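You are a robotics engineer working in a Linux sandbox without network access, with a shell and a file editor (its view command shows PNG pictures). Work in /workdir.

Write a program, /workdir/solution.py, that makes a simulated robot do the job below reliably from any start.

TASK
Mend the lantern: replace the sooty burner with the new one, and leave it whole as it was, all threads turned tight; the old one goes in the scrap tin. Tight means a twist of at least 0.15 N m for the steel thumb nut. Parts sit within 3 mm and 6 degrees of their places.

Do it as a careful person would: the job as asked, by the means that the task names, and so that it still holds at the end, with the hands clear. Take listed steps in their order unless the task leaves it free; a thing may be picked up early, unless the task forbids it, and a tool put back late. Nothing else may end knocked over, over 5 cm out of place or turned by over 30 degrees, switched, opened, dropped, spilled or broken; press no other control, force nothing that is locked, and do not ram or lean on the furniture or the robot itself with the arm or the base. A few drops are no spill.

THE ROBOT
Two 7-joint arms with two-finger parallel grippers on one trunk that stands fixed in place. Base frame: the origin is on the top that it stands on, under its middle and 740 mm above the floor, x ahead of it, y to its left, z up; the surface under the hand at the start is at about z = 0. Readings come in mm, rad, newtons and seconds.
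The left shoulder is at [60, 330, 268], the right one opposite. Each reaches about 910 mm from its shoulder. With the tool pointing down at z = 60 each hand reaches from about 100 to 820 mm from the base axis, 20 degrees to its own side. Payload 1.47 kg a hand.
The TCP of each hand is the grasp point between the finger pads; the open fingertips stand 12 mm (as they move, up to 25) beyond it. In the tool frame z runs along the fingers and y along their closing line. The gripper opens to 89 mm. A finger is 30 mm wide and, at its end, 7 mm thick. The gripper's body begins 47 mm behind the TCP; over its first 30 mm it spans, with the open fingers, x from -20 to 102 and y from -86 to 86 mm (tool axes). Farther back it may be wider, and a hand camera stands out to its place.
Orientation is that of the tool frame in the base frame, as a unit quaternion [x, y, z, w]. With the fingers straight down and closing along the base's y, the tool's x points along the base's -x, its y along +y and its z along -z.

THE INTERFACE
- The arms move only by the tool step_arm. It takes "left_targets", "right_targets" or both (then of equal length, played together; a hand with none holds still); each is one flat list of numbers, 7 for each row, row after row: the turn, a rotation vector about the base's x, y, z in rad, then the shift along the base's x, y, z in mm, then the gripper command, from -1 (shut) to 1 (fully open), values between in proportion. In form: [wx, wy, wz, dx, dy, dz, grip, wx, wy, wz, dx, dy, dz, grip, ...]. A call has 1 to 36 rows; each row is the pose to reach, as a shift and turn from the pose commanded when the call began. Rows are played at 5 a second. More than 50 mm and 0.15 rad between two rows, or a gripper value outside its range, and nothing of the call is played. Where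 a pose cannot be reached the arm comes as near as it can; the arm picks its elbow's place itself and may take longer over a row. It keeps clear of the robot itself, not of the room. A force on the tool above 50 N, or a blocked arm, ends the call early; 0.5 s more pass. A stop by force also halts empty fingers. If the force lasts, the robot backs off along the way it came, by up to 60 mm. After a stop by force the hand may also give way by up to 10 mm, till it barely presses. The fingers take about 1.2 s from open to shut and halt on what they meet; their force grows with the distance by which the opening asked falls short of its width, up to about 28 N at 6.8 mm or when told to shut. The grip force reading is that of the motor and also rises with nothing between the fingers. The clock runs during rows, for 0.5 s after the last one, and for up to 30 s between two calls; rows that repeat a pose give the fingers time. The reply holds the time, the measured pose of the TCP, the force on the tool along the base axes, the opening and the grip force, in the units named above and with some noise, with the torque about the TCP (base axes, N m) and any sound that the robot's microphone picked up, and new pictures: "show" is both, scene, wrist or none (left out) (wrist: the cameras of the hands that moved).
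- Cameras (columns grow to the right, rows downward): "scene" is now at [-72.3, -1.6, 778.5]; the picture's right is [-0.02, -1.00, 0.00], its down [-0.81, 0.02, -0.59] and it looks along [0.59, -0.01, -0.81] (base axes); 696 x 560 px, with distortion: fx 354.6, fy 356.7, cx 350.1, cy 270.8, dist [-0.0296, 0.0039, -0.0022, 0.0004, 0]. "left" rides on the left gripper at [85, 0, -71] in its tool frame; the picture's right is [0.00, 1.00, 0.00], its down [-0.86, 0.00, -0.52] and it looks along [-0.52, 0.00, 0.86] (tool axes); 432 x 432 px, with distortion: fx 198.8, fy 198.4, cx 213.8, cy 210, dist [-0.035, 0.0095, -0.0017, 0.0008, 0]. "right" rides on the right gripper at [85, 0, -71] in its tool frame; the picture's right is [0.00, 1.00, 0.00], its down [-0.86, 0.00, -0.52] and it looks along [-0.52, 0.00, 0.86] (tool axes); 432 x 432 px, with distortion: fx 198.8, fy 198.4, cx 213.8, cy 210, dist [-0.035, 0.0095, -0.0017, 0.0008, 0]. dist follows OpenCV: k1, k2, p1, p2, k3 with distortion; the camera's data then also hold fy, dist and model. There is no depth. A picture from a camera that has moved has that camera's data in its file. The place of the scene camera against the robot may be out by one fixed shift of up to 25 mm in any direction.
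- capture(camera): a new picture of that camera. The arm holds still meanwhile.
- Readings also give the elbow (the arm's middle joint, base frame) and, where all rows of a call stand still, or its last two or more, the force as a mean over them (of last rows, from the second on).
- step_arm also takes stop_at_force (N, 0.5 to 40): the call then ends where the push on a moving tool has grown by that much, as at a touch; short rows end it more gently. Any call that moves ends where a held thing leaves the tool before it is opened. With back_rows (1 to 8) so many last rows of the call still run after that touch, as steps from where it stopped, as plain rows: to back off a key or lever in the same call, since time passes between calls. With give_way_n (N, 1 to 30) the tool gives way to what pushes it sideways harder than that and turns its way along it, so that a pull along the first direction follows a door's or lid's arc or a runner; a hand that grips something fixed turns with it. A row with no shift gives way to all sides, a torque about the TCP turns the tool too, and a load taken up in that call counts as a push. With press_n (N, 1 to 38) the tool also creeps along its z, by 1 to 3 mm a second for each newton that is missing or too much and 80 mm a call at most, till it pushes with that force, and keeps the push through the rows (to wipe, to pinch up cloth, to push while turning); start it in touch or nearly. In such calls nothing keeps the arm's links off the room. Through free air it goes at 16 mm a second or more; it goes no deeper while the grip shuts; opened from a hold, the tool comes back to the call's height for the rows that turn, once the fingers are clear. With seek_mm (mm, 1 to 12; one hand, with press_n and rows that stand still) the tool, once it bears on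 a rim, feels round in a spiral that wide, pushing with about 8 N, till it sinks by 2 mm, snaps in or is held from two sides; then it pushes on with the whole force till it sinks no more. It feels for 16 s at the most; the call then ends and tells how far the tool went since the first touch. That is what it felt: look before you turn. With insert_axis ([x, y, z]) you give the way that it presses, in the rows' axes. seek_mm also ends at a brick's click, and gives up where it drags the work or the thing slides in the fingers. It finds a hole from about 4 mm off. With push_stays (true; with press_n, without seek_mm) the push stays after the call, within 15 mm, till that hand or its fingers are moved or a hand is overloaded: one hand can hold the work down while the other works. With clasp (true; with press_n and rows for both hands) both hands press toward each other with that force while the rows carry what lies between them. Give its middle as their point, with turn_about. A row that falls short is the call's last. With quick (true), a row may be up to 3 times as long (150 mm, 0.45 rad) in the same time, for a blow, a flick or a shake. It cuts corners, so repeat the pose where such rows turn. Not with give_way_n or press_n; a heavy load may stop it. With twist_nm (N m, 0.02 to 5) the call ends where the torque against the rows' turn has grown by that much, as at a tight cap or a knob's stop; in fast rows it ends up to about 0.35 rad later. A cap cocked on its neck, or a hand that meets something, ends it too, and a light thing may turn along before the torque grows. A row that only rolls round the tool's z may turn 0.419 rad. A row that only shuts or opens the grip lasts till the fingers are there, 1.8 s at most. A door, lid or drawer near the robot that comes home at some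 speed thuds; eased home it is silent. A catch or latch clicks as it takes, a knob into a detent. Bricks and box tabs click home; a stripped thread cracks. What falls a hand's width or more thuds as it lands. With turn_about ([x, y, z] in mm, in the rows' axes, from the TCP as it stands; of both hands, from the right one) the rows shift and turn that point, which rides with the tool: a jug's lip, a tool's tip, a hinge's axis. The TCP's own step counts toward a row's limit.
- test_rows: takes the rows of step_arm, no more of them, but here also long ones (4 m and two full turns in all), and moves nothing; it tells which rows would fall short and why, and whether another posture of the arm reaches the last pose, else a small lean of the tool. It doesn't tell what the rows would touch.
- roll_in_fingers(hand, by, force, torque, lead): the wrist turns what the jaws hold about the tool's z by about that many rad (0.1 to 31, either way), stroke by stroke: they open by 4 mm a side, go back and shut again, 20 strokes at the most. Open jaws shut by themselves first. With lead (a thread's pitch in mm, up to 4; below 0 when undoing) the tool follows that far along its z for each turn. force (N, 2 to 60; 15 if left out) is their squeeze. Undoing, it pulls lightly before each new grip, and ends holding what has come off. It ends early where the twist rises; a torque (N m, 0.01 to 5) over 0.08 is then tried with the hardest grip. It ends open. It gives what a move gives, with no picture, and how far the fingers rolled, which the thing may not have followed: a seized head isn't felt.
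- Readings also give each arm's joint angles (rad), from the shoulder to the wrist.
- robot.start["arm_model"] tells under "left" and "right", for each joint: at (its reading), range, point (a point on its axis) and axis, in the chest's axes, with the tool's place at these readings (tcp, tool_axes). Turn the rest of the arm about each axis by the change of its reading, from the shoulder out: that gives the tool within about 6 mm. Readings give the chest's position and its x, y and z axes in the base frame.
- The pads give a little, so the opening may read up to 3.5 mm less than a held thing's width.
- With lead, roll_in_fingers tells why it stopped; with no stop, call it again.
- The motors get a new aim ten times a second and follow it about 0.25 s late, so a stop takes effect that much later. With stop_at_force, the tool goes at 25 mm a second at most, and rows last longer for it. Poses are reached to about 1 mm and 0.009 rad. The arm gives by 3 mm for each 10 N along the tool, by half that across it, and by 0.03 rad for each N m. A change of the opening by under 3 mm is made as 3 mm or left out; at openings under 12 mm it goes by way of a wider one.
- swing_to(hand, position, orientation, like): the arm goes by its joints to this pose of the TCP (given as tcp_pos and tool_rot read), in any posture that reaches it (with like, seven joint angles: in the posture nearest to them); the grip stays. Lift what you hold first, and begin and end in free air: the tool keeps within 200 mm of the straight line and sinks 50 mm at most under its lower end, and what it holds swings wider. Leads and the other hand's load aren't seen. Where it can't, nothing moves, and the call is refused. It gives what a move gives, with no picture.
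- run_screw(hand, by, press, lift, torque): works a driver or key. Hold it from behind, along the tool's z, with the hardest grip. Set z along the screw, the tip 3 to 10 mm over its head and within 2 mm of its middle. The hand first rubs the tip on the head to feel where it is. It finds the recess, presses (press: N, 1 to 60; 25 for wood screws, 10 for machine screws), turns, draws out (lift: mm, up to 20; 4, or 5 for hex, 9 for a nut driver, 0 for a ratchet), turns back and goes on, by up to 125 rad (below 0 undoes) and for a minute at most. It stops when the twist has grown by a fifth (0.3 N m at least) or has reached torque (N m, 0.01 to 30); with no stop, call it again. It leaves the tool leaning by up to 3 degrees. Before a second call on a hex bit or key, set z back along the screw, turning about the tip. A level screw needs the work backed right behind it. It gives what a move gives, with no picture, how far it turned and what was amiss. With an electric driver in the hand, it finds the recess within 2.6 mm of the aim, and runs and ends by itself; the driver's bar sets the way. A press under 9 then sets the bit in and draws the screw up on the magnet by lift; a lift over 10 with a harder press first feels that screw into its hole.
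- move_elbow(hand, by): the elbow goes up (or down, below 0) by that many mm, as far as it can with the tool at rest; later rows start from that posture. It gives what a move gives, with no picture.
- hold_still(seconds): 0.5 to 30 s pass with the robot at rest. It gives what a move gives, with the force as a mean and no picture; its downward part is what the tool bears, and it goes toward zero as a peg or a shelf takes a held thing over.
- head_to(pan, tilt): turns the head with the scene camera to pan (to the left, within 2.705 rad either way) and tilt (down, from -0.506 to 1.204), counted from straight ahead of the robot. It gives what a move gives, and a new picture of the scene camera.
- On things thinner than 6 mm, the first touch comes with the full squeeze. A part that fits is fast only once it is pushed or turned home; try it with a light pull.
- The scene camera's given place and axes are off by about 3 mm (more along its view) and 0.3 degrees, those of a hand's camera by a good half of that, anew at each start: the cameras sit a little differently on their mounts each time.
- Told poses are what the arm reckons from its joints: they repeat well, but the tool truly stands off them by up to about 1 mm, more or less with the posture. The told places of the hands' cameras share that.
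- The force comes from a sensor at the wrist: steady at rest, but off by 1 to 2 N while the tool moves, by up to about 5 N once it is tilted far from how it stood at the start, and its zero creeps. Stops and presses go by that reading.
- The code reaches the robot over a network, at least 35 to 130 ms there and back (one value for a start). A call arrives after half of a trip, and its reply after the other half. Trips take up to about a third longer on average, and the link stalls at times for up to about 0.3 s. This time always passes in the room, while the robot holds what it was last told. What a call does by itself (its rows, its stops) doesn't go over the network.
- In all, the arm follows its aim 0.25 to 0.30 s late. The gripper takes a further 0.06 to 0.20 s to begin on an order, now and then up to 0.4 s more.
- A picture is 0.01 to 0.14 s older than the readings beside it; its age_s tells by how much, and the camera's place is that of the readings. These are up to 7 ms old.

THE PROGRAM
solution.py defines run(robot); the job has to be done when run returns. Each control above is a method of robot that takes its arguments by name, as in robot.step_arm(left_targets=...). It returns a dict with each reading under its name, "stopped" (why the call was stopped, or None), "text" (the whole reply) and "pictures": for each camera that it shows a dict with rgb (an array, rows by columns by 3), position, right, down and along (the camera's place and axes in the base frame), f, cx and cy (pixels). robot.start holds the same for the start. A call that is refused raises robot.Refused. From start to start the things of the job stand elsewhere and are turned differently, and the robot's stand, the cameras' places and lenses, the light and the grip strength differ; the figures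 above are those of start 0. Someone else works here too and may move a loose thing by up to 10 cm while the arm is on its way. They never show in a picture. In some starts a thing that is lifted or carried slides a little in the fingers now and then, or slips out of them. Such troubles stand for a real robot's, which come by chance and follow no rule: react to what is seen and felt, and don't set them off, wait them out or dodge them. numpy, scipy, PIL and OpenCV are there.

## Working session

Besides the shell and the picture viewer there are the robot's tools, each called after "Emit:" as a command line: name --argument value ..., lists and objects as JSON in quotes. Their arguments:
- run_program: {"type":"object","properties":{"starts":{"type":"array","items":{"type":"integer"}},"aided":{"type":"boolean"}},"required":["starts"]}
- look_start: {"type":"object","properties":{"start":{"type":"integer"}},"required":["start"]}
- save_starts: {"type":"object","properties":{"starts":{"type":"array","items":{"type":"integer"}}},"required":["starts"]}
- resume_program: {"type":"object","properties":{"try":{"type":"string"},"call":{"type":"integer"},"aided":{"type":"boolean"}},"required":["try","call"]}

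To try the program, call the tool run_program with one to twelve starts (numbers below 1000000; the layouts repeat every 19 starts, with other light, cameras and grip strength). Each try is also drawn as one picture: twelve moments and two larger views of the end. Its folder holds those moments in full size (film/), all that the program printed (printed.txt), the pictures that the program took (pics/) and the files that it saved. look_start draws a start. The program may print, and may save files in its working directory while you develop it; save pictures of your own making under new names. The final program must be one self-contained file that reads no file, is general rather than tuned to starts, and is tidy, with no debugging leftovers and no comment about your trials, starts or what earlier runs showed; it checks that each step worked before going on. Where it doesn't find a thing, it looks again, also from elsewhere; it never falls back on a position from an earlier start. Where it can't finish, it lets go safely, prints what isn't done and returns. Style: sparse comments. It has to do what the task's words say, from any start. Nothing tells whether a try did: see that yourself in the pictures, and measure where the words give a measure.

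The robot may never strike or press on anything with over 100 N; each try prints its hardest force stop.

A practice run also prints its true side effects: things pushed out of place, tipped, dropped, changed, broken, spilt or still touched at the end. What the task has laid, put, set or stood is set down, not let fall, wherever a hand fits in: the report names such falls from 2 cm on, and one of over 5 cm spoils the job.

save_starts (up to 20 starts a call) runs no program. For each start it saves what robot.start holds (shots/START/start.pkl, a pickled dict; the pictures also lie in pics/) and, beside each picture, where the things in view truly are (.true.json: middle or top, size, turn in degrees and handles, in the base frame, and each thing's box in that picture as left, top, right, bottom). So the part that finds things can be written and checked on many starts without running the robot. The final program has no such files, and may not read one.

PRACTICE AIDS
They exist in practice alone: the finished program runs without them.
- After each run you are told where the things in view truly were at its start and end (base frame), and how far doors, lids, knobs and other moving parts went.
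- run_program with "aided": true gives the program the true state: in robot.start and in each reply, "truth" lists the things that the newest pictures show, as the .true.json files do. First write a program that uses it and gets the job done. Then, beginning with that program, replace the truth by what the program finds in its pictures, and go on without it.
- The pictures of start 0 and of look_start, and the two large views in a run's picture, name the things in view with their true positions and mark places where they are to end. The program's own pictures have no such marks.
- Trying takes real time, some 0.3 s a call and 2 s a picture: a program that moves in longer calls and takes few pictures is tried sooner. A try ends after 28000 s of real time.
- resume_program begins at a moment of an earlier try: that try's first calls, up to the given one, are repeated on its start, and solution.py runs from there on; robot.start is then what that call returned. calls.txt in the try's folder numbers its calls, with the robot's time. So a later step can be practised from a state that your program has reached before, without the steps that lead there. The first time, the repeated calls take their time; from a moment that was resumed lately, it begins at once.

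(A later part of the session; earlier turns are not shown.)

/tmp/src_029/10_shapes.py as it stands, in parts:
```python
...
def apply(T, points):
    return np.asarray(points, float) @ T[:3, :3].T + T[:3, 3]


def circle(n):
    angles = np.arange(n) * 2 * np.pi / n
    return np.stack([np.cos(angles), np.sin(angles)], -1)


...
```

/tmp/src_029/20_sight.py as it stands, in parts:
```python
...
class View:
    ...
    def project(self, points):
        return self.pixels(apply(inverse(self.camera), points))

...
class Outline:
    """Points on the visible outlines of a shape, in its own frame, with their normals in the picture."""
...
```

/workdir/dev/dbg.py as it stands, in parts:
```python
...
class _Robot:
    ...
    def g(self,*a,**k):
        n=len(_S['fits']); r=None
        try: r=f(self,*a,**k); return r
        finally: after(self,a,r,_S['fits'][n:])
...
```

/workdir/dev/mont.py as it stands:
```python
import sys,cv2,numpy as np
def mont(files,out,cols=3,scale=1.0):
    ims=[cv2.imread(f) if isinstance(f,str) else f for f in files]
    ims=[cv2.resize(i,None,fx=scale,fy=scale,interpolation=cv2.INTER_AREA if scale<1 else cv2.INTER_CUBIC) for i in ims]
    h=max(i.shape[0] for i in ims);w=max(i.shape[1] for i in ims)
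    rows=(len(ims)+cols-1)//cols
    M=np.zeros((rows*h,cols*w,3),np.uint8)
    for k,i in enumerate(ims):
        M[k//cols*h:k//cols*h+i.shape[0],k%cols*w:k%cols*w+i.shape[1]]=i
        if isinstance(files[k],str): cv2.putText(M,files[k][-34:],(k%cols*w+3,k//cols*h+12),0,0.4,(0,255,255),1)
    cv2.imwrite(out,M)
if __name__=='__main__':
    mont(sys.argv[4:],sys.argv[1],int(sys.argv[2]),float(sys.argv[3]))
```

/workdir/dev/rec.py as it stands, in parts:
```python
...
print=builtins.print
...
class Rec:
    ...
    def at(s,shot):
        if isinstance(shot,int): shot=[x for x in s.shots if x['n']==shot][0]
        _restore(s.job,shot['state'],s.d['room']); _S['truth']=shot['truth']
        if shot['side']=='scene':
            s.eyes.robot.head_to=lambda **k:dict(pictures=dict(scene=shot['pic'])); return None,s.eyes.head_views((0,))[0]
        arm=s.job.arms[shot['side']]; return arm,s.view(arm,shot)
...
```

```bash
cd /workdir; cp -r src /tmp/src_032; cd runs/032_start230; awk '$1==322{f=1} f' log.txt | awk '$1==418{exit} {print}' | cut -c1-230
```

```text
322 595.5 step_ l targets=3 -> [622.9, 125.8, 105.6] y-96.0 F [-0.1, -0.1, -0.8] T 0.0 w 37.6  
323 598.4 step_ l targets=11 -> [623.2, 126.0, 245.1] y-96.0 F [-0.3, -0.2, -0.7] T -0.01 w 37.6  
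324 capture {'camera': 'left'}
  CONFIRM lantern  (623.0 124.9 0.0 y-129.8 t0.0) q0.83[-0.1, -0.8, 0.0] err(-1.0 -0.1 0.0 y0) truetilt 0
  CONFIRM new burner seated (622.3 125.8 36.0 y-130.2 t0.0) q0.89[-0.0, 0.9, -0.0] err(-0.2 0.7 0.0 y1) truetilt 0
STEP fit the globe call 324 t 598.4 cpu 43
325 602.2 swing l like=[0.62, 0.7, 0.0, 1.25, 0.0, 1.19, 0.98] osition=[589.84, -49.68, 154.0] -> [589.7, -49.8, 153.8] y20.7 F [0.0, 0.1, -0.6] T 0.0 w 37.6 [0.635, 0.7, -0.019, 1.257, 0.012, 1.183, 0.977] 
326 603.0 step_ l targets=1 -> [589.7, -49.6, 153.9] y20.6 F [0.0, 0.2, -0.4] T 0.0 w 37.6  
327 604.2 step_ l targets=1 -> [590.0, -49.8, 154.0] y20.6 F [0.0, 0.1, -0.7] T 0.0 w 63.6  
328 capture {'camera': 'left'}
  CONFIRM globe  (590.1 -50.4 0.0 y-129.4 t0.0) q0.49[0.3, 0.8, 0.0] err(-0.9 -0.4 0.0 y0) truetilt 0
329 605.2 step_ l targets=1 -> [590.6, -50.2, 154.2] y20.6 F [0.0, 0.1, -0.7] T 0.0 w 63.6  
330 607.8 step_ l targets=10 t_force=4 -> [589.6, -50.7, 105.8] y20.6 F [-0.1, 0.0, -0.5] T 0.0 w 63.6  
331 609.8 step_ l targets=1 -> [589.9, -50.7, 106.3] y20.6 F [-0.2, 0.3, -0.4] T 0.0 w 50.0  
332 611.6 step_ l targets=6 t_force=4 -> [590.2, -50.9, 117.1] y20.6 F [-0.1, 0.0, -1.9] T -0.01 w 50.0  
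333 612.6 step_ l targets=2 -> [589.6, -50.3, 124.5] y20.6 F [0.0, -0.1, -1.9] T 0.0 w 50.0  
334 613.9 step_ l targets=3 -> [590.1, -50.7, 142.4] y20.6 F [-0.2, 0.0, -1.7] T -0.01 w 50.0  
335 617.8 swing l like=[0.54, 0.3, 0.0, 1.36, -0.0, 1.48, 0.98] osition=[541.25, 42.89, 332.61] -> [543.0, 42.0, 334.6] y24.8 F [-0.3, -0.2, -0.4] T 0.0 w 15.1 [0.576, 0.297, -0.047, 1.361, 0.014, 1.473, 0.962] stopped (left hand)
   >> heard: thud
PRINT While trying to fit the globe: the globe slipped out of the fingers
336 619.3 swing l like=[0.56, 0.24, 0.0, 1.57, 0.0, 1.34, 0.56] osition=[524.2, 41.74, 290.0] -> [524.2, 41.8, 290.3] y0.1 F [-0.1, -0.1, -0.6] T 0.0 w 0.0 [0.55, 0.236, 0.007, 1.567, -0.002, 1.34, 0.559] 
337 620.1 step_ l targets=1 -> [524.2, 42.1, 290.1] y0.1 F [0.0, -0.1, -0.5] T 0.0 w 0.0  
338 622.2 step_ l targets=1 -> [524.3, 42.0, 290.1] y0.1 F [-0.2, -0.2, -0.6] T 0.0 w 88.8  
339 capture {'camera': 'left'}
  FIND globe False (544.2 41.7 228.3 y-125.2 t0.6)  err(31.2 79.7 255.3 y0) truetilt 104
340 624.9 swing l like=[0.57, 0.34, 0.0, 1.43, 0.0, 1.38, 2.14] osition=[544.2, 21.74, 290.0] -> [544.8, 21.8, 290.0] y90.2 F [-0.1, 0.0, -0.5] T 0.0 w 88.8 [0.609, 0.344, -0.056, 1.421, 0.021, 1.381, 2.128] 
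341 625.7 step_ l targets=1 -> [544.7, 22.0, 290.2] y90.2 F [-0.1, 0.2, -0.5] T 0.0 w 88.8  
342 capture {'camera': 'left'}
  FIND globe False (544.2 41.7 228.3 y-125.2 t0.6)  err(31.2 79.7 255.3 y0) truetilt 104
343 630.2 swing l like=[0.51, 0.26, 0.0, 1.53, 0.0, 1.35, -1.06] osition=[544.2, 61.74, 290.0] -> [544.5, 61.5, 290.5] y-89.9 F [-0.3, 0.2, -0.5] T 0.0 w 88.8 [0.482, 0.267, 0.03, 1.525, -0.01, 1.354, -1.056] 
344 631.1 step_ l targets=1 -> [544.5, 61.5, 290.3] y-89.9 F [-0.3, 0.1, -0.3] T 0.0 w 88.8  
345 capture {'camera': 'left'}
  FIND globe False (544.2 41.7 228.3 y-125.2 t0.6)  err(31.2 79.7 255.3 y0) truetilt 104
346 633.4 swing l like=[0.06, -0.29, 0.0, 2.55, 0.0, 0.88, 0.06] osition=[415.0, 310.0, 158.0] -> [415.1, 310.4, 158.2] y0.0 F [0.4, 0.5, -0.8] T 0.01 w 88.8 [0.07, -0.291, -0.014, 2.553, -0.003, 0.878, 0.059] 
347 634.2 step_ l targets=1 -> [415.3, 310.3, 158.2] y0.0 F [-0.1, 0.2, -0.4] T 0.01 w 88.8  
348 capture {'camera': 'left'}
349 637.0 swing l like=[0.0, -0.22, 0.0, 2.49, 0.0, 0.87, -1.57] osition=[435.0, 330.0, 158.0] -> [434.8, 329.6, 158.5] y-89.8 F [-0.3, 0.1, -0.5] T 0.0 w 88.8 [0.04, -0.223, -0.04, 2.489, -0.01, 0.876, -1.56] 
350 637.8 step_ l targets=1 -> [434.7, 329.6, 158.4] y-89.8 F [0.0, 0.0, -0.3] T 0.0 w 88.8  
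351 capture {'camera': 'left'}
352 642.4 swing l like=[0.11, -0.22, 0.0, 2.48, 0.0, 0.87, 1.68] osition=[435.0, 290.0, 158.0] -> [434.9, 290.3, 157.9] y90.1 F [-0.3, -0.1, -0.5] T 0.0 w 88.8 [0.056, -0.215, 0.049, 2.484, 0.012, 0.871, 1.669] 
353 643.2 step_ l targets=1 -> [434.9, 290.3, 157.8] y90.0 F [-0.2, 0.0, -0.5] T 0.0 w 88.8  
354 capture {'camera': 'left'}
  FALLEN globe False (544.2 41.7 228.3 y-125.2 t0.6) 3 [0.15, 0.2, 0.16, 0.18, 0.19] err(31.2 79.7 255.3 y0) truetilt 104
355 646.9 swing l like=[0.68, 0.37, 0.0, 1.77, 0.0, 1.01, 0.68] osition=[495.0, -25.0, 158.0] -> [494.6, -26.4, 158.1] y0.0 F [-0.3, 0.0, -0.4] T 0.0 w 88.8 [0.67, 0.37, 0.019, 1.765, -0.01, 1.007, 0.693] 
356 647.7 step_ l targets=1 -> [495.1, -25.2, 158.1] y-0.1 F [-0.2, 0.1, -0.5] T 0.0 w 88.8  
357 capture {'camera': 'left'}
358 650.4 swing l like=[0.69, 0.46, 0.0, 1.63, 0.0, 1.05, 2.26] osition=[515.0, -45.0, 158.0] -> [514.9, -44.9, 157.4] y89.8 F [0.0, 0.2, -0.7] T 0.0 w 88.8 [0.698, 0.464, -0.01, 1.621, 0.005, 1.058, 2.255] 
359 651.2 step_ l targets=1 -> [514.9, -44.8, 157.6] y89.7 F [0.0, 0.1, -0.6] T 0.01 w 88.8  
360 capture {'camera': 'left'}
361 655.7 swing l like=[0.63, 0.38, 0.0, 1.75, 0.0, 1.01, -0.94] osition=[515.0, -5.0, 158.0] -> [515.1, -5.0, 157.7] y-89.8 F [-0.1, 0.0, -0.4] T 0.0 w 88.8 [0.606, 0.379, 0.033, 1.754, -0.012, 1.007, -0.925] 
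362 656.6 step_ l targets=1 -> [515.2, -5.0, 157.7] y-89.7 F [0.0, 0.0, -0.3] T 0.0 w 88.8  
363 capture {'camera': 'left'}
364 659.3 swing l like=[0.64, 0.47, 0.0, 1.61, 0.0, 1.06, -2.5] osition=[535.0, -25.0, 158.0] -> [535.0, -25.3, 158.5] y-179.9 F [-0.2, 0.2, -0.5] T 0.0 w 88.8 [0.649, 0.475, -0.009, 1.604, 0.007, 1.065, -2.503] 
365 660.1 step_ l targets=1 -> [534.8, -25.3, 158.6] y-179.8 F [0.0, 0.1, -0.5] T 0.0 w 88.8  
366 capture {'camera': 'left'}
  FALLEN globe True (536.9 4.8 48.5 y-29.2 t105.0) 4 [0.22, 0.27, 0.25, 0.23, 0.53] err(23.9 42.8 75.5 y0) truetilt 104
  RESCUE globe (536.9 4.8 48.5 y-29.2 t105.0) ('left', '(490.3 -78.8 33.0 y-119.2 t140.0)', '(554.1 -84.1 99.2 y-45.0 t120.0)', '(555.0 -85.0 2.2 y45.0 t5.0)', [0.63, 0.68, 0.0, 2.18, -0.2, -0.77, 0.06])
367 665.7 swing l like=[1.03, 0.92, 0.0, 1.2, -0.6, 1.45, -0.84] osition=[475.22, -105.74, 69.74] -> [475.1, -105.8, 69.8] y-119.3 F [-0.6, -0.4, -0.5] T -0.03 w 88.8 [1.037, 0.92, -0.007, 1.201, -0.597, 1.44, -0.841] 
368 666.5 step_ l targets=1 -> [475.0, -105.6, 69.8] y-119.3 F [-0.5, -0.4, -0.5] T -0.03 w 88.8  
369 667.9 step_ l targets=1 -> [475.0, -105.6, 69.8] y-119.3 F [-0.5, -0.5, -0.5] T -0.02 w 61.9  
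370 capture {'camera': 'left'}
  FIND globe False (536.9 4.8 48.5 y-29.2 t105.0)  err(23.9 42.8 75.5 y0) truetilt 104
  CONFIRM globe  (536.9 4.8 48.5 y-29.2 t105.0) q0.35[-2.5, 1.6, 0.0] err(23.9 42.8 75.5 y0) truetilt 104
PRINT While trying to fit the globe: the globe is not where it was
371 669.9 swing l like=[0.58, 0.28, 0.0, 1.5, 0.0, 1.35, -0.46] osition=[526.94, 22.12, 290.0] -> [526.7, 22.1, 289.6] y-60.1 F [-0.3, -0.4, -0.3] T 0.01 w 61.9 [0.607, 0.279, -0.028, 1.513, 0.005, 1.347, -0.469] 
372 670.7 step_ l targets=1 -> [526.7, 21.8, 290.4] y-60.0 F [-0.2, -0.1, -0.5] T 0.0 w 61.9  
373 672.1 step_ l targets=1 -> [526.7, 21.8, 290.4] y-60.0 F [-0.2, 0.0, -0.5] T 0.0 w 88.8  
374 capture {'camera': 'left'}
  FIND globe False (536.9 4.8 48.5 y-29.2 t105.0)  err(23.9 42.8 75.5 y0) truetilt 104
375 674.8 swing l like=[0.57, 0.39, 0.0, 1.35, 0.0, 1.4, -2.05] osition=[554.26, 14.8, 290.0] -> [554.3, 15.3, 290.6] y-150.0 F [0.1, 0.1, -0.7] T 0.0 w 88.8 [0.562, 0.387, 0.007, 1.354, -0.002, 1.4, -2.051] 
376 675.7 step_ l targets=1 -> [554.1, 15.1, 290.4] y-149.9 F [-0.1, 0.2, -0.5] T 0.01 w 88.8  
377 capture {'camera': 'left'}
  FIND globe False (536.9 4.8 48.5 y-29.2 t105.0)  err(23.9 42.8 75.5 y0) truetilt 104
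378 680.2 swing l like=[0.63, 0.32, 0.0, 1.45, 0.0, 1.37, 1.15] osition=[519.62, -5.2, 290.0] -> [519.3, -5.7, 290.0] y29.8 F [-0.2, 0.0, -0.5] T 0.0 w 88.8 [0.663, 0.319, -0.04, 1.454, 0.01, 1.368, 1.145] 
379 681.0 step_ l targets=1 -> [519.4, -5.6, 290.0] y29.8 F [0.0, 0.0, -0.4] T 0.01 w 88.8  
380 capture {'camera': 'left'}
  FIND globe False (536.9 4.8 48.5 y-29.2 t105.0)  err(23.9 42.8 75.5 y0) truetilt 104
381 682.7 swing l like=[0.67, 0.37, 0.0, 1.76, 0.0, 1.01, 0.67] osition=[500.0, -20.0, 158.0] -> [500.1, -19.7, 157.9] y-0.0 F [-0.1, 0.0, -0.3] T 0.01 w 88.8 [0.635, 0.372, 0.044, 1.763, -0.023, 1.007, 0.688] 
382 683.5 step_ l targets=1 -> [499.8, -19.7, 157.8] y0.1 F [0.0, -0.2, -0.3] T 0.01 w 88.8  
383 capture {'camera': 'left'}
384 686.2 swing l like=[0.68, 0.46, 0.0, 1.62, 0.0, 1.06, 2.25] osition=[520.0, -40.0, 158.0] -> [520.2, -40.6, 158.2] y90.0 F [0.0, 0.0, -0.3] T 0.0 w 88.8 [0.7, 0.468, -0.028, 1.618, 0.014, 1.058, 2.239] 
385 687.0 step_ l targets=1 -> [520.1, -40.4, 158.3] y89.9 F [-0.2, 0.1, -0.4] T 0.0 w 88.8  
386 capture {'camera': 'left'}
387 691.5 swing l like=[0.62, 0.38, 0.0, 1.74, 0.0, 1.01, -0.95] osition=[520.0, 0.0, 158.0] -> [519.7, -0.4, 157.8] y-90.0 F [-0.2, 0.1, -0.6] T 0.01 w 88.8 [0.585, 0.382, 0.044, 1.747, -0.019, 1.011, -0.935] 
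388 692.4 step_ l targets=1 -> [519.8, -0.5, 157.9] y-89.8 F [-0.2, 0.1, -0.5] T 0.01 w 88.8  
389 capture {'camera': 'left'}
390 695.0 swing l like=[0.63, 0.48, 0.0, 1.6, 0.0, 1.06, -2.51] osition=[540.0, -20.0, 158.0] -> [539.7, -20.0, 158.4] y179.9 F [-0.3, 0.3, -0.3] T 0.0 w 88.8 [0.62, 0.478, 0.012, 1.6, -0.003, 1.066, -2.512] 
391 695.9 step_ l targets=1 -> [539.7, -20.0, 158.2] y180.0 F [-0.4, 0.2, -0.3] T 0.0 w 88.8  
392 capture {'camera': 'left'}
  FALLEN globe True (536.6 4.8 49.0 y-29.3 t105.5) 4 [0.25, 0.28, 0.3, 0.37, 0.5] err(23.6 42.8 76.0 y0) truetilt 104
  RESCUE globe (536.6 4.8 49.0 y-29.3 t105.5) ('left', '(489.8 -78.5 32.6 y-119.3 t140.0)', '(554.7 -84.7 99.3 y-45.0 t120.0)', '(555.0 -85.0 2.4 y44.7 t5.5)', [0.63, 0.68, 0.0, 2.18, -0.2, -0.76, 0.06])
393 701.5 swing l like=[1.03, 0.92, 0.0, 1.2, -0.6, 1.44, -0.84] osition=[474.64, -105.4, 69.32] -> [474.3, -105.3, 69.2] y-119.4 F [-0.7, -0.4, -0.4] T -0.03 w 88.8 [1.03, 0.92, 0.005, 1.201, -0.602, 1.447, -0.84] 
394 702.3 step_ l targets=1 -> [474.5, -105.3, 69.4] y-119.5 F [-0.6, -0.3, -0.2] T -0.03 w 88.8  
395 703.5 step_ l targets=1 -> [474.5, -105.3, 69.3] y-119.5 F [-0.8, -0.4, -0.1] T -0.04 w 61.9  
396 capture {'camera': 'left'}
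  CONFIRM globe  (536.5 8.1 49.0 y-27.5 t105.5) q0.37[-1.5, 1.8, 0.0] err(23.5 46.1 76.0 y0) truetilt 104
397 704.5 step_ l targets=1 -> [478.2, -104.0, 69.1] y-118.1 F [-0.9, -0.4, -0.2] T -0.06 w 61.9  
398 707.1 step_ l targets=10 t_force=4 -> [492.3, -76.3, 33.0] y-118.1 F [-0.6, -0.4, -0.2] T -0.03 w 61.9  
399 709.1 step_ l targets=1 -> [492.0, -76.8, 33.2] y-117.6 F [-1.1, -0.3, 0.2] T -0.05 w 54.0  
400 710.9 step_ l targets=6 t_force=4 -> [492.2, -76.5, 42.9] y-117.5 F [-0.6, -0.2, -1.4] T -0.04 w 54.0  
401 712.5 step_ l targets=2 -> [492.6, -76.8, 51.2] y-117.6 F [-0.5, -0.4, -0.9] T -0.02 w 52.1  
402 713.7 step_ l targets=3 -> [491.9, -77.2, 69.4] y-117.6 F [-0.9, -1.0, 0.6] T -0.03 w 50.8  
403 717.8 swing l like=[0.78, 0.34, 0.0, 1.73, 0.0, 1.07, 0.09] osition=[457.59, -64.36, 185.33] -> [457.5, -64.7, 185.8] y-39.6 F [-0.3, 0.0, -2.0] T 0.0 w 49.1 [0.785, 0.335, -0.003, 1.731, 0.002, 1.073, 0.089] 
404 720.5 swing l like=[0.62, 0.57, 0.0, 2.21, -0.22, -0.69, 0.09] osition=[554.7, -84.7, 135.33] -> [554.1, -84.4, 135.1] y-44.9 F [-1.3, 0.0, -2.2] T 0.11 w 49.1 [0.635, 0.571, -0.012, 2.21, -0.222, -0.691, 0.098] 
405 721.4 step_ l targets=1 -> [554.3, -84.5, 135.3] y-45.1 F [-1.1, -0.3, -2.4] T 0.1 w 49.1  
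406 capture {'camera': 'left'}
  GRIP globe (555.4 -84.8 38.2 y44.9 t5.4) q0.14[0.2, 0.1, 0.0] q0.17[-0.4, -0.7, 0.7] err(-23.6 24.2 14.2 y0) truetilt 62
407 723.4 step_ l targets=6 t_force=4 -> [552.5, -84.9, 107.5] y-45.3 F [-1.7, -0.4, -2.7] T 0.12 w 49.1  
408 726.5 step_ l targets=11 t_force=2 -> [553.2, -84.9, 91.2] y-45.5 F [-1.1, 0.1, -2.3] T 0.08 w 49.1  
PRINT While trying to fit the globe: the globe found nothing to stand on
409 728.2 step_ l targets=5 -> [553.3, -84.8, 111.3] y-45.5 F [-1.3, -0.1, -2.5] T 0.12 w 49.1  
410 729.2 step_ l targets=2 -> [553.1, -85.1, 117.3] y-45.5 F [-1.2, -0.2, -2.3] T 0.12 w 49.1  
411 730.4 step_ l targets=3 -> [554.3, -85.0, 135.4] y-45.0 F [-1.2, -0.1, -2.3] T 0.1 w 49.1  
412 731.6 swing l like=[0.61, 0.55, 0.0, 2.42, -0.19, -0.97, 0.04] osition=[511.73, -43.04, 132.74] -> [511.7, -42.9, 132.7] y-45.0 F [-1.1, 0.0, -2.7] T 0.09 w 49.1 [0.632, 0.546, -0.021, 2.423, -0.188, -0.974, 0.045] 
413 732.4 step_ l targets=1 -> [511.9, -43.2, 132.4] y-45.0 F [-1.0, -0.1, -2.5] T 0.09 w 49.1  
414 capture {'camera': 'left'}
  GRIP globe (519.6 -49.9 35.9 y45.2 t0.2) q0.16[0.4, 0.2, -0.0] q0.16[-0.2, 0.2, 1.3] err(-19.4 20.1 9.9 y0) truetilt 67
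415 734.4 step_ l targets=6 t_force=4 -> [512.0, -43.2, 104.8] y-45.0 F [-1.1, 0.0, -2.4] T 0.09 w 49.1  
416 737.2 step_ l targets=11 t_force=2 -> [512.2, -43.2, 88.6] y-45.0 F [-1.1, -0.2, -2.3] T 0.12 w 49.1  
PRINT While trying to fit the globe: the globe found nothing to stand on
417 738.8 step_ l targets=5 -> [511.9, -42.9, 108.8] y-45.0 F [-1.3, -0.2, -2.4] T 0.13 w 49.1  
```

```bash
cd /workdir/runs/032_start256; awk '$1==258{f=1} f' log.txt | cut -c1-230; cat ../../dev/rec.py
```

```text
258 capture {'camera': 'left'}
  CONFIRM globe  (520.3 -121.2 0.0 y-42.5 t0.0) q0.49[0.5, 0.7, 0.0] err(0.3 -1.2 0.0 y0) truetilt 0
STEP put the sooty burner in the scrap tin call 258 t 483.0 cpu 35
259 484.9 swing l like=[1.09, 0.4, 0.0, 1.46, 0.0, 1.28, -0.28] osition=[330.18, -193.56, 245.0] -> [329.8, -193.5, 245.6] y-78.6 F [0.4, -0.1, -0.2] T 0.0 w 64.4 [1.107, 0.401, -0.016, 1.464, 0.007, 1.278, -0.283] 
260 485.7 step_ l targets=1 -> [329.7, -193.4, 244.6] y-78.4 F [0.1, -0.5, 0.1] T 0.01 w 64.4  
261 487.1 step_ l targets=1 -> [329.8, -193.4, 244.5] y-78.4 F [0.0, -0.4, 0.1] T 0.0 w 38.3  
262 capture {'camera': 'left'}
  CONFIRM lantern  (330.4 -194.0 0.0 y-42.5 t0.0) q0.85[0.2, -0.5, 0.0] err(0.4 -1.0 0.0 y-1) truetilt 0
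  CONFIRM sooty burner seated (330.7 -194.8 36.0 y-42.7 t0.0) q0.57[0.3, -0.8, 0.0] err(0.7 -1.3 0.0 y-1) truetilt 0
263 488.1 step_ l targets=1 -> [330.6, -195.2, 244.6] y-78.4 F [0.2, -0.4, 0.2] T 0.01 w 38.3  
264 495.2 step_ l targets=33 t_force=4 -> [330.9, -194.6, 84.8] y-78.4 F [0.1, -0.6, 0.2] T 0.0 w 38.3  
265 496.6 step_ l targets=1 -> [331.0, -194.6, 84.8] y-78.8 F [0.1, -0.2, 0.4] T 0.0 w 27.7  
266 498.5 step_ l targets=7 t_force=4 -> [330.8, -194.6, 98.5] y-78.8 F [0.2, -0.2, -0.6] T 0.0 w 27.7  
267 500.2 step_ l targets=5 -> [331.0, -194.9, 118.7] y-78.8 F [-0.1, -0.5, 0.1] T 0.0 w 0.0  stopped in row 5 (left hand): the held thing left the tool; the commanded pose is now the 
PRINT While trying to put the sooty burner in the scrap tin: the sooty burner slipped out of the fingers
268 501.4 swing l like=[1.1, 0.32, 0.0, 1.53, 0.0, 1.29, 0.05] osition=[320.35, -176.71, 262.0] -> [320.4, -176.7, 262.7] y-59.9 F [-0.1, -0.6, 0.2] T -0.01 w 0.0 [1.11, 0.321, -0.016, 1.529, 0.002, 1.288, 0.049] 
269 502.2 step_ l targets=1 -> [320.3, -176.7, 262.2] y-60.0 F [-0.2, -0.6, 0.2] T 0.01 w 0.0  
270 504.1 step_ l targets=1 -> [320.4, -176.7, 262.3] y-60.0 F [-0.2, -0.5, 0.2] T 0.01 w 88.8  
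271 capture {'camera': 'left'}
272 506.7 swing l like=[1.06, 0.4, 0.0, 1.42, 0.0, 1.32, -1.56] osition=[347.67, -184.03, 262.0] -> [347.6, -184.2, 262.0] y-150.1 F [0.2, -0.5, 0.3] T -0.01 w 88.8 [1.016, 0.398, 0.059, 1.422, -0.026, 1.321, -1.543] 
273 507.5 step_ l targets=1 -> [347.9, -184.2, 262.0] y-150.0 F [0.1, -0.2, 0.2] T -0.01 w 88.8  
274 capture {'camera': 'left'}
275 511.9 swing l like=[1.13, 0.41, 0.0, 1.41, 0.0, 1.33, 1.65] osition=[313.03, -204.03, 262.0] -> [313.0, -204.5, 261.7] y29.8 F [0.1, -0.3, 0.4] T 0.0 w 88.8 [1.126, 0.407, 0.003, 1.408, 0.0, 1.326, 1.649] 
276 512.6 step_ l targets=1 -> [313.1, -204.4, 261.7] y29.8 F [0.1, -0.3, 0.3] T 0.0 w 88.8  
277 capture {'camera': 'left'}
  CONFIRM lantern  (330.2 -193.9 0.0 y-42.7 t0.0) q0.75[-0.2, 0.2, 0.0] err(0.2 -0.9 0.0 y-1) truetilt 0
  INSEAT sooty burner False (330.7 -195.2 69.9 y-42.7 t0.1) q0.49[-0.7, -0.5, -0.0] q0.37[-0.0, -0.3, -0.0] err(1.5 -2.4 33.9 y2) truetilt 0
278 516.1 swing l like=[1.13, 0.41, 0.0, 1.32, 0.0, 1.41, 1.65] osition=[313.43, -205.2, 290.0] -> [313.2, -205.1, 289.5] y29.7 F [0.2, -0.7, -0.2] T 0.01 w 88.8 [1.124, 0.412, 0.005, 1.321, -0.002, 1.408, 1.649] 
279 516.9 step_ l targets=1 -> [313.2, -205.3, 289.9] y29.7 F [-0.1, -0.2, 0.3] T -0.01 w 88.8  
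280 capture {'camera': 'left'}
  FIND sooty burner False (330.7 -195.2 69.9 y-42.7 t0.1)  err(1.5 -2.4 33.9 y2) truetilt 0
281 519.5 swing l like=[1.1, 0.33, 0.0, 1.44, 0.0, 1.37, 0.05] osition=[320.75, -177.88, 290.0] -> [321.1, -177.3, 289.9] y-60.3 F [-0.1, -0.5, 0.0] T 0.0 w 88.8 [1.031, 0.326, 0.08, 1.445, -0.028, 1.37, 0.063] 
282 520.2 step_ l targets=1 -> [321.0, -177.6, 289.9] y-60.1 F [0.0, -0.3, 0.0] T -0.01 w 88.8  
283 capture {'camera': 'left'}
  FIND sooty burner False (330.7 -195.2 69.9 y-42.7 t0.1)  err(1.5 -2.4 33.9 y2) truetilt 0
284 522.9 swing l like=[1.06, 0.4, 0.0, 1.33, 0.0, 1.41, -1.56] osition=[348.07, -185.2, 290.0] -> [348.7, -184.9, 289.7] y-150.0 F [0.2, -0.4, 0.1] T 0.0 w 88.8 [1.031, 0.407, 0.037, 1.33, -0.014, 1.407, -1.55] 
285 523.6 step_ l targets=1 -> [348.5, -184.8, 290.0] y-149.9 F [0.0, -0.4, 0.2] T 0.0 w 88.8  
286 capture {'camera': 'left'}
  FIND sooty burner False (330.7 -195.2 69.9 y-42.7 t0.1)  err(1.5 -2.4 33.9 y2) truetilt 0
  FALLEN sooty burner False (330.7 -195.2 69.9 y-42.7 t0.1) 3 [0.13, 0.12, 0.11, 0.13, 0.06, 0.12, 0.06, 0.09, 0.1, 0.08, 0.02, 0.08, 0.1, 0.14, 0.05, 0.07] err(1.5 -2.4 33.9 y2) truetilt 0
  FALLEN sooty burner False (330.7 -195.2 69.9 y-42.7 t0.1) 3 [0.17, 0.13, 0.16, 0.15, 0.07, 0.18, 0.14, 0.09, 0.08, 0.11, 0.15, 0.08, 0.09, 0.17, 0.22, 0.1] err(1.5 -2.4 33.9 y2) truetilt 0
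287 534.0 swing l like=[0.25, -0.18, 0.02, 1.77, -0.01, 1.55, -0.77] osition=[463.62, 218.83, 390.44] -> [463.7, 219.8, 390.6] y-59.8 F [-0.3, -0.2, -0.1] T 0.0 w 88.8 [0.262, -0.182, 0.009, 1.768, -0.007, 1.553, -0.773] 
288 536.4 swing l like=[-0.52, -0.77, 0.0, 2.21, 0.0, 1.7, 0.0] osition=[267.85, 450.0, 390.0] -> [268.8, 450.0, 389.7] y30.0 F [0.2, -0.3, 0.0] T 0.0 w 88.8 [-0.527, -0.764, 0.005, 2.208, 0.002, 1.698, -0.002] 
289 head_to {'pan': 2.2, 'tilt': 0.95}
290 head_to {'pan': 1.1, 'tilt': 0.95}
291 head_to {'pan': 0.0, 'tilt': 0.95}
292 head_to {'pan': -1.1, 'tilt': 0.95}
293 head_to {'pan': -2.2, 'tilt': 0.95}
294 547.8 swing r like=[0.29, -0.03, 0.0, 1.89, 0.0, 1.28, 0.29] osition=[510.75, -195.2, 290.0] -> [511.9, -195.9, 289.6] y0.0 F [-0.2, 0.9, 0.6] T 0.0 w 88.8 [0.126, -0.026, 0.161, 1.894, 0.003, 1.274, 0.286] 
295 549.4 step_ r targets=1 -> [510.8, -195.3, 289.7] y0.0 F [-0.3, 1.1, 0.5] T -0.01 w 88.8  
296 capture {'camera': 'right'}
  FIND sooty burner False (330.7 -195.2 69.9 y-42.7 t0.1)  err(1.5 -2.4 33.9 y2) truetilt 0
  FALLEN sooty burner True (451.5 199.5 0.0 y5.5 t0.0) 1 [0.44, 0.35, 0.36, 0.43, 0.44, 0.43, 0.35, 0.39, 0.42, 0.41, 0.4, 0.36, 0.29, 0.3, 0.38, 0.3] err(122.3 392.2 -36.0 y51) truetilt 0
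  RESCUE sooty burner (451.5 199.5 0.0 y5.5 t0.0) None
PRINT While trying to put the sooty burner in the scrap tin: neither hand can get at the sooty burner
  RESCUE sooty burner (451.5 199.5 0.0 y5.5 t0.0) None
PRINT While trying to put the sooty burner in the scrap tin: neither hand can get at the sooty burner
  RESCUE sooty burner (451.5 199.5 0.0 y5.5 t0.0) None
PRINT While trying to put the sooty burner in the scrap tin: neither hand can get at the sooty burner
  RESCUE sooty burner (451.5 199.5 0.0 y5.5 t0.0) None
PRINT While trying to put the sooty burner in the scrap tin: neither hand can get at the sooty burner
  RESCUE sooty burner (451.5 199.5 0.0 y5.5 t0.0) None
PRINT While trying to put the sooty burner in the scrap tin: neither hand can get at the sooty burner
  RESCUE sooty burner (451.5 199.5 0.0 y5.5 t0.0) None
PRINT While trying to put the sooty burner in the scrap tin: neither hand can get at the sooty burner
297 563.7 swing r like=[0.0, -0.77, 0.0, 2.21, 0.0, 1.7, 0.0] osition=[300.0, -330.0, 390.0] -> [299.6, -330.5, 390.0] y0.0 F [0.1, 0.9, 0.4] T -0.01 w 88.8 [-0.002, -0.771, 0.0, 2.211, 0.0, 1.698, -0.002] 
PRINT Not done: put the sooty burner in the scrap tin; fit the new burner; fit the globe; fit the hood; fit the first thumb nut; fit the second thumb nut; stand the lantern where it stood; move the hands clear
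END t 563.7 cpu 61
# offline replay of recorded shots
import glob,sys,pickle,time,os,types
sys.path.insert(0,'/workdir/dev'); os.chdir('/tmp')
exec(compile(''.join(open(f).read() for f in sorted(glob.glob('/workdir/src/*.py')))+open('/workdir/dev/dbg.py').read().split("_refine=refine")[0],'ALL','exec'))
print=builtins.print
from mont import mont
np.set_printoptions(suppress=True,precision=2,linewidth=170)
src=open('/workdir/dev/lib.py').read(); exec(src[src.index('def overlay'):src.index('def fmt')])
class Rec:
    def __init__(s,run):
        s.name=run; s.d=pickle.load(open(f'/workdir/runs/{run}/rec.pkl','rb')); s.shots=s.d['shots']
        s.job=Job(types.SimpleNamespace(start=s.d['start'])); s.T=s.job.table; s.eyes=s.job.eyes
    def at(s,shot):
        if isinstance(shot,int): shot=[x for x in s.shots if x['n']==shot][0]
        _restore(s.job,shot['state'],s.d['room']); _S['truth']=shot['truth']
        if shot['side']=='scene':
            s.eyes.robot.head_to=lambda **k:dict(pictures=dict(scene=shot['pic'])); return None,s.eyes.head_views((0,))[0]
        arm=s.job.arms[shot['side']]; return arm,s.view(arm,shot)
    def view(s,arm,shot): return s.eyes.hand_view(arm,dict(pictures={arm.side:shot['pic']}))
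def true(thing,truth=None,near=None):
    near=thing.place if near is None else near
    c=[t for t in truth or _S['truth'] or [] if _KEY.get(thing.name,thing.name.replace('first ','').replace('second ','')) in t['name']]
    if not c: return None
    t=min(c,key=lambda t:norm(np.array(t.get('centre') or t['top'])-near[:3,3])); y=t['yaw']*DEG; p=np.array(t.get('centre') or t['top'])
    if 'burner' in t['name']: p[:2]+=6*np.array([-np.sin(y),np.cos(y)])
    return standing(*p[:2],t.get('foot_top_z',[0])[0],y)
```

```bash
cd /workdir/dev; cat mont.py; cat > x1.py <<'E'
from rec import *
R=Rec('032_start230'); ims=[]
for n in (383,386,389,392,396,406,414,422):
    arm,v=R.at(n); g=R.T.globe
    im=cv2.resize(v.rgb[...,::-1].astype(np.uint8),(480,480)); o=Outline(g.shape,g.place,v)
    for p in v.project(apply(g.place,o.points))[::3]*480/432: cv2.circle(im,tuple(p.round().astype(int)),1,(0,0,255),-1)
    cv2.putText(im,str(n),(3,15),0,.5,(0,255,255)); ims.append(im)
    print(n,[t for t in _S['truth'] if 'globe' in t['name']] if '_S' in globals() else [t for x in R.shots if x['n']==n for t in x['truth'] if 'globe' in t['name']])
cv2.imwrite('/workdir/dev/a.png',np.vstack([np.hstack(ims[:4]),np.hstack(ims[4:])]))
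E
python x1.py
```

```text
import sys,cv2,numpy as np
def mont(files,out,cols=3,scale=1.0):
    ims=[cv2.imread(f) if isinstance(f,str) else f for f in files]
    ims=[cv2.resize(i,None,fx=scale,fy=scale,interpolation=cv2.INTER_AREA if scale<1 else cv2.INTER_CUBIC) for i in ims]
    h=max(i.shape[0] for i in ims);w=max(i.shape[1] for i in ims)
    rows=(len(ims)+cols-1)//cols
    M=np.zeros((rows*h,cols*w,3),np.uint8)
    for k,i in enumerate(ims):
        M[k//cols*h:k//cols*h+i.shape[0],k%cols*w:k%cols*w+i.shape[1]]=i
        if isinstance(files[k],str): cv2.putText(M,files[k][-34:],(k%cols*w+3,k//cols*h+12),0,0.4,(0,255,255),1)
    cv2.imwrite(out,M)
if __name__=='__main__':
    mont(sys.argv[4:],sys.argv[1],int(sys.argv[2]),float(sys.argv[3]))
383 [{'name': 'lantern globe', 'centre': [513.0, -38.0, 36.0], 'size': [76.0, 76.0, 100.0], 'yaw': 134.0, 'tilt': 104, 'foot_top_z': [-27.0, 99.0]}]
386 [{'name': 'lantern globe', 'centre': [513.0, -38.0, 36.0], 'size': [76.0, 76.0, 100.0], 'yaw': 134.0, 'tilt': 104, 'foot_top_z': [-27.0, 99.0]}]
389 [{'name': 'lantern globe', 'centre': [513.0, -38.0, 36.0], 'size': [76.0, 76.0, 100.0], 'yaw': 134.0, 'tilt': 104, 'foot_top_z': [-27.0, 99.0]}]
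392 [{'name': 'lantern globe', 'centre': [513.0, -38.0, 36.0], 'size': [76.0, 76.0, 100.0], 'yaw': 134.0, 'tilt': 104, 'foot_top_z': [-27.0, 99.0]}]
396 [{'name': 'lantern globe', 'centre': [513.0, -38.0, 36.0], 'size': [76.0, 76.0, 100.0], 'yaw': 134.0, 'tilt': 104, 'foot_top_z': [-27.0, 99.0]}]
406 [{'name': 'lantern globe', 'centre': [579.0, -109.0, 95.0], 'size': [76.0, 76.0, 100.0], 'yaw': -107.0, 'tilt': 62, 'foot_top_z': [24.0, 166.0]}]
414 [{'name': 'lantern globe', 'centre': [539.0, -70.0, 95.0], 'size': [76.0, 76.0, 100.0], 'yaw': -111.0, 'tilt': 67, 'foot_top_z': [26.0, 164.0]}]
422 [{'name': 'lantern globe', 'centre': [539.0, -70.0, 95.0], 'size': [76.0, 76.0, 100.0], 'yaw': -111.0, 'tilt': 67, 'foot_top_z': [26.0, 164.0]}]
```

View /workdir/dev/a.png

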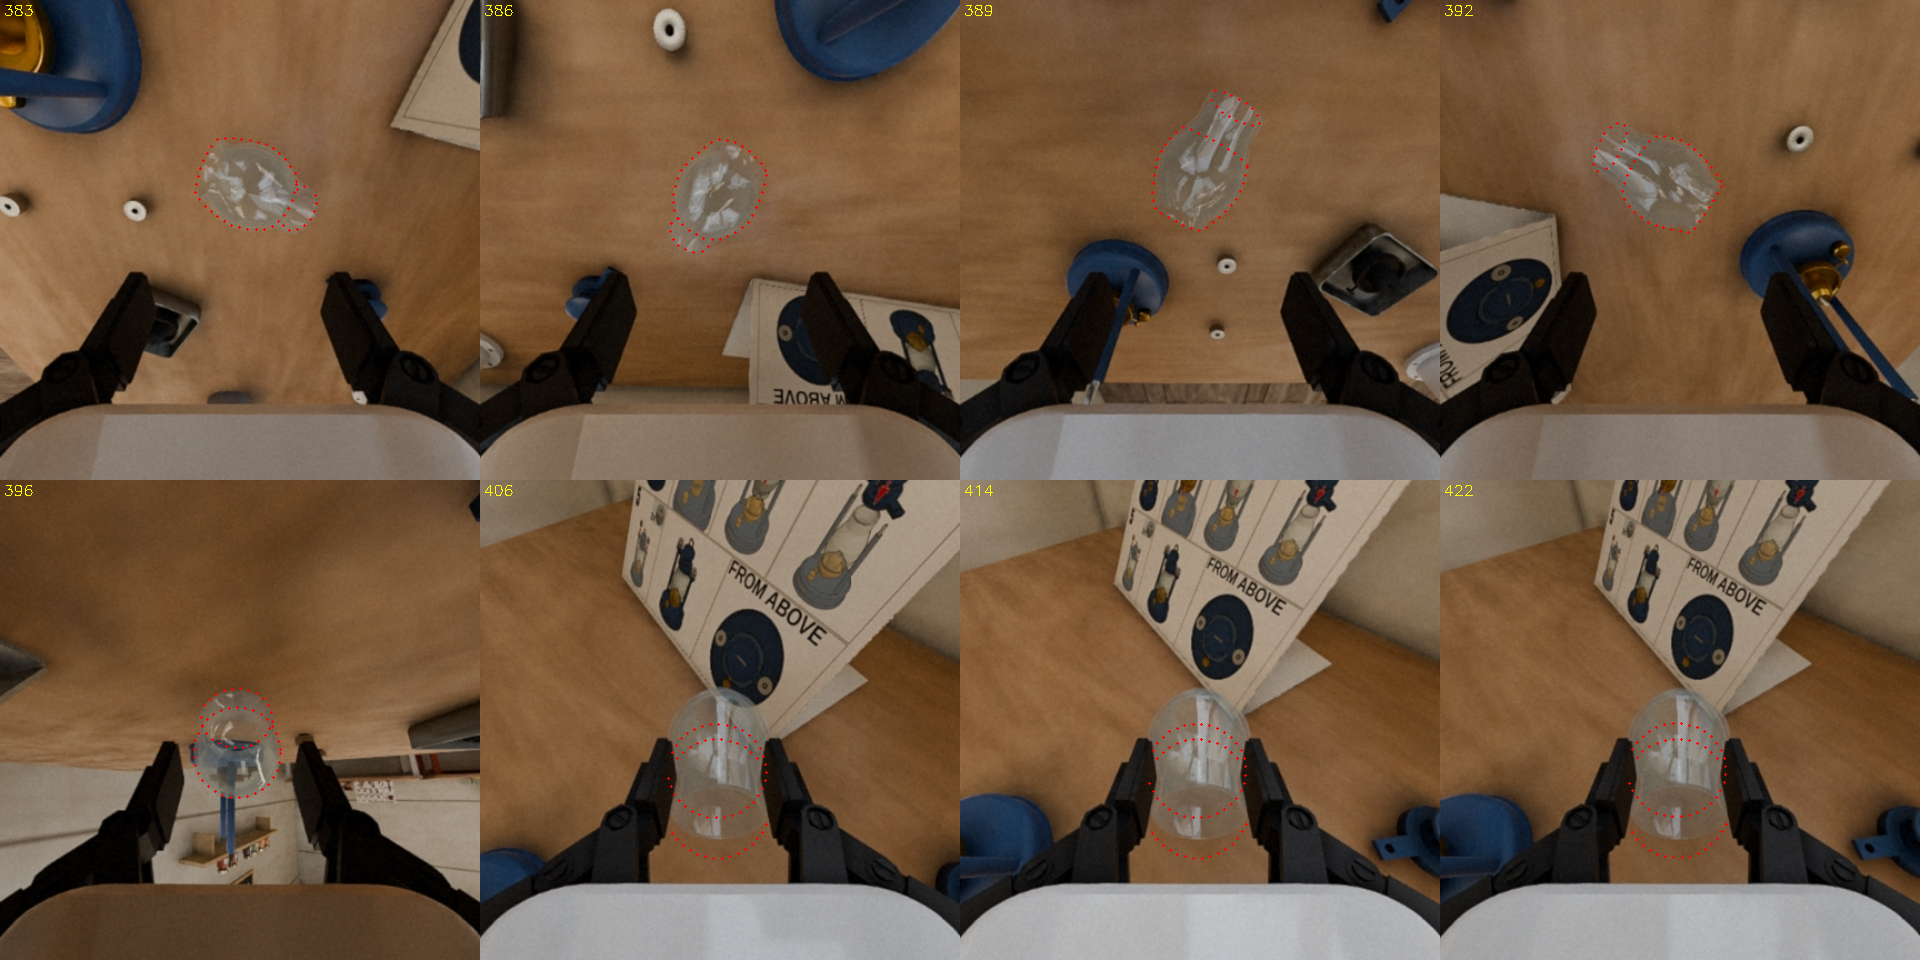

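```bash
cd /workdir/runs/032_start259; grep -v "step_\|capture" log.txt | cut -c1-200 | awk '/^2(4[4-9]|[5-9])/{exit} {print}' | sed 's/osition=[^>]*>//; s/F \[.* w /w /'
```

```text
STEP find the lantern, the new burner and the scrap tin call 0 t 0 cpu 1
1 head_to {'pan': 2.2, 'tilt': 0.95}
2 head_to {'pan': 1.1, 'tilt': 0.95}
3 head_to {'pan': 0.0, 'tilt': 0.95}
4 head_to {'pan': -1.1, 'tilt': 0.95}
5 head_to {'pan': -2.2, 'tilt': 0.95}
6 14.1 swing l like=[0.79, 0.43, -0.7, 1.1, 0.27, 1.7, -2.5]  [593.0, 156.4, 389.9] y-152.6 w 88.8 [0.759, 0.419, -0.663, 1.101, 0.253, 1.6
7 16.3 swing l like=[0.25, 0.15, -0.33, 1.4, 0.13, 1.63, -1.25]  [564.8, 332.8, 387.1] y-66.7 w 88.8 [0.257, 0.159, -0.344, 1.396, 0.129, 1
8 18.6 swing l like=[-0.26, -0.11, 0.0, 1.7, 0.0, 1.55, -0.0]  [485.0, 444.0, 390.1] y14.9 w 88.8 [-0.215, -0.112, -0.044, 1.698, -0.005, 1.5
9 22.1 swing r like=[0.79, -0.11, 0.0, 1.7, 0.0, 1.55, 0.0]  [371.3, -19.3, 390.1] y45.1 w 88.8 [0.74, -0.11, 0.04, 1.696, 0.007, 1.555, -0.
10 head_to {'pan': -1.0, 'tilt': 0.95}
11 head_to {'pan': 0.0, 'tilt': 0.95}
12 head_to {'pan': 1.0, 'tilt': 0.95}
13 30.3 swing r like=[1.04, -0.09, 0.0, 1.97, 0.0, 1.27, -0.01]  [289.3, 57.8, 289.6] y59.9 w 88.8 [0.85, -0.096, 0.178, 1.967, 0.017, 1.271, 
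  FIND lantern True (290.0 73.3 -0.0 y-138.2 t0.0) q0.97[-0.0, 0.3, -0.0] err(-1.0 -0.7 -0.0 y1) truetilt 0
16 33.9 swing r like=[1.34, -0.16, 0.0, 2.03, 0.0, 1.27, -0.23]  [159.2, 90.1, 289.8] y90.2 w 88.8 [1.286, -0.159, 0.051, 2.035, 0.007, 1.264, -0
  FIND new burner True (144.9 185.5 0.0 y-112.2 t0.0) q0.95[-0.1, -0.0, 0.0] err(-0.6 -0.1 0.0 y2) truetilt 0
19 37.4 swing r like=[1.59, -0.24, 0.0, 1.83, 0.0, 1.55, 0.0]  [53.3, 70.5, 390.3] y90.9 w 88.8 [1.524, -0.246, 0.054, 1.834, 0.014, 1.548, 
20 39.2 swing r like=[1.83, -0.11, 0.0, 1.7, 0.0, 1.55, 0.0]  [-52.7, 94.7, 390.2] y105.0 w 88.8 [1.766, -0.11, 0.058, 1.696, 0.007, 1.555, -
21 41.5 swing l like=[0.36, -0.12, 0.2, 1.84, 0.03, 1.41, -0.62]  [432.1, 85.9, 342.2] y-67.6 w 88.8 [0.36, -0.119, 0.204, 1.841, 0.026, 1.4
22 43.7 swing l like=[0.94, -0.13, 0.45, 1.99, 0.06, 1.27, -1.25]  [128.9, -109.8, 290.1] y-150.1 w 88.8 [0.899, -0.129, 0.485, 1.986, 0.066
  FIND scrap tin True (95.7 -117.0 0.0 y9.6 t0.0) q0.92[0.7, 0.0, 0.0] q0.19[0.1, 1.4, -0.0] err(0.7 -1.0 0.0 y180) truetilt None
  HEAD [-18.  -4.  -7.]
STEP bring the lantern within easy reach call 24 t 45.3 cpu 9
```

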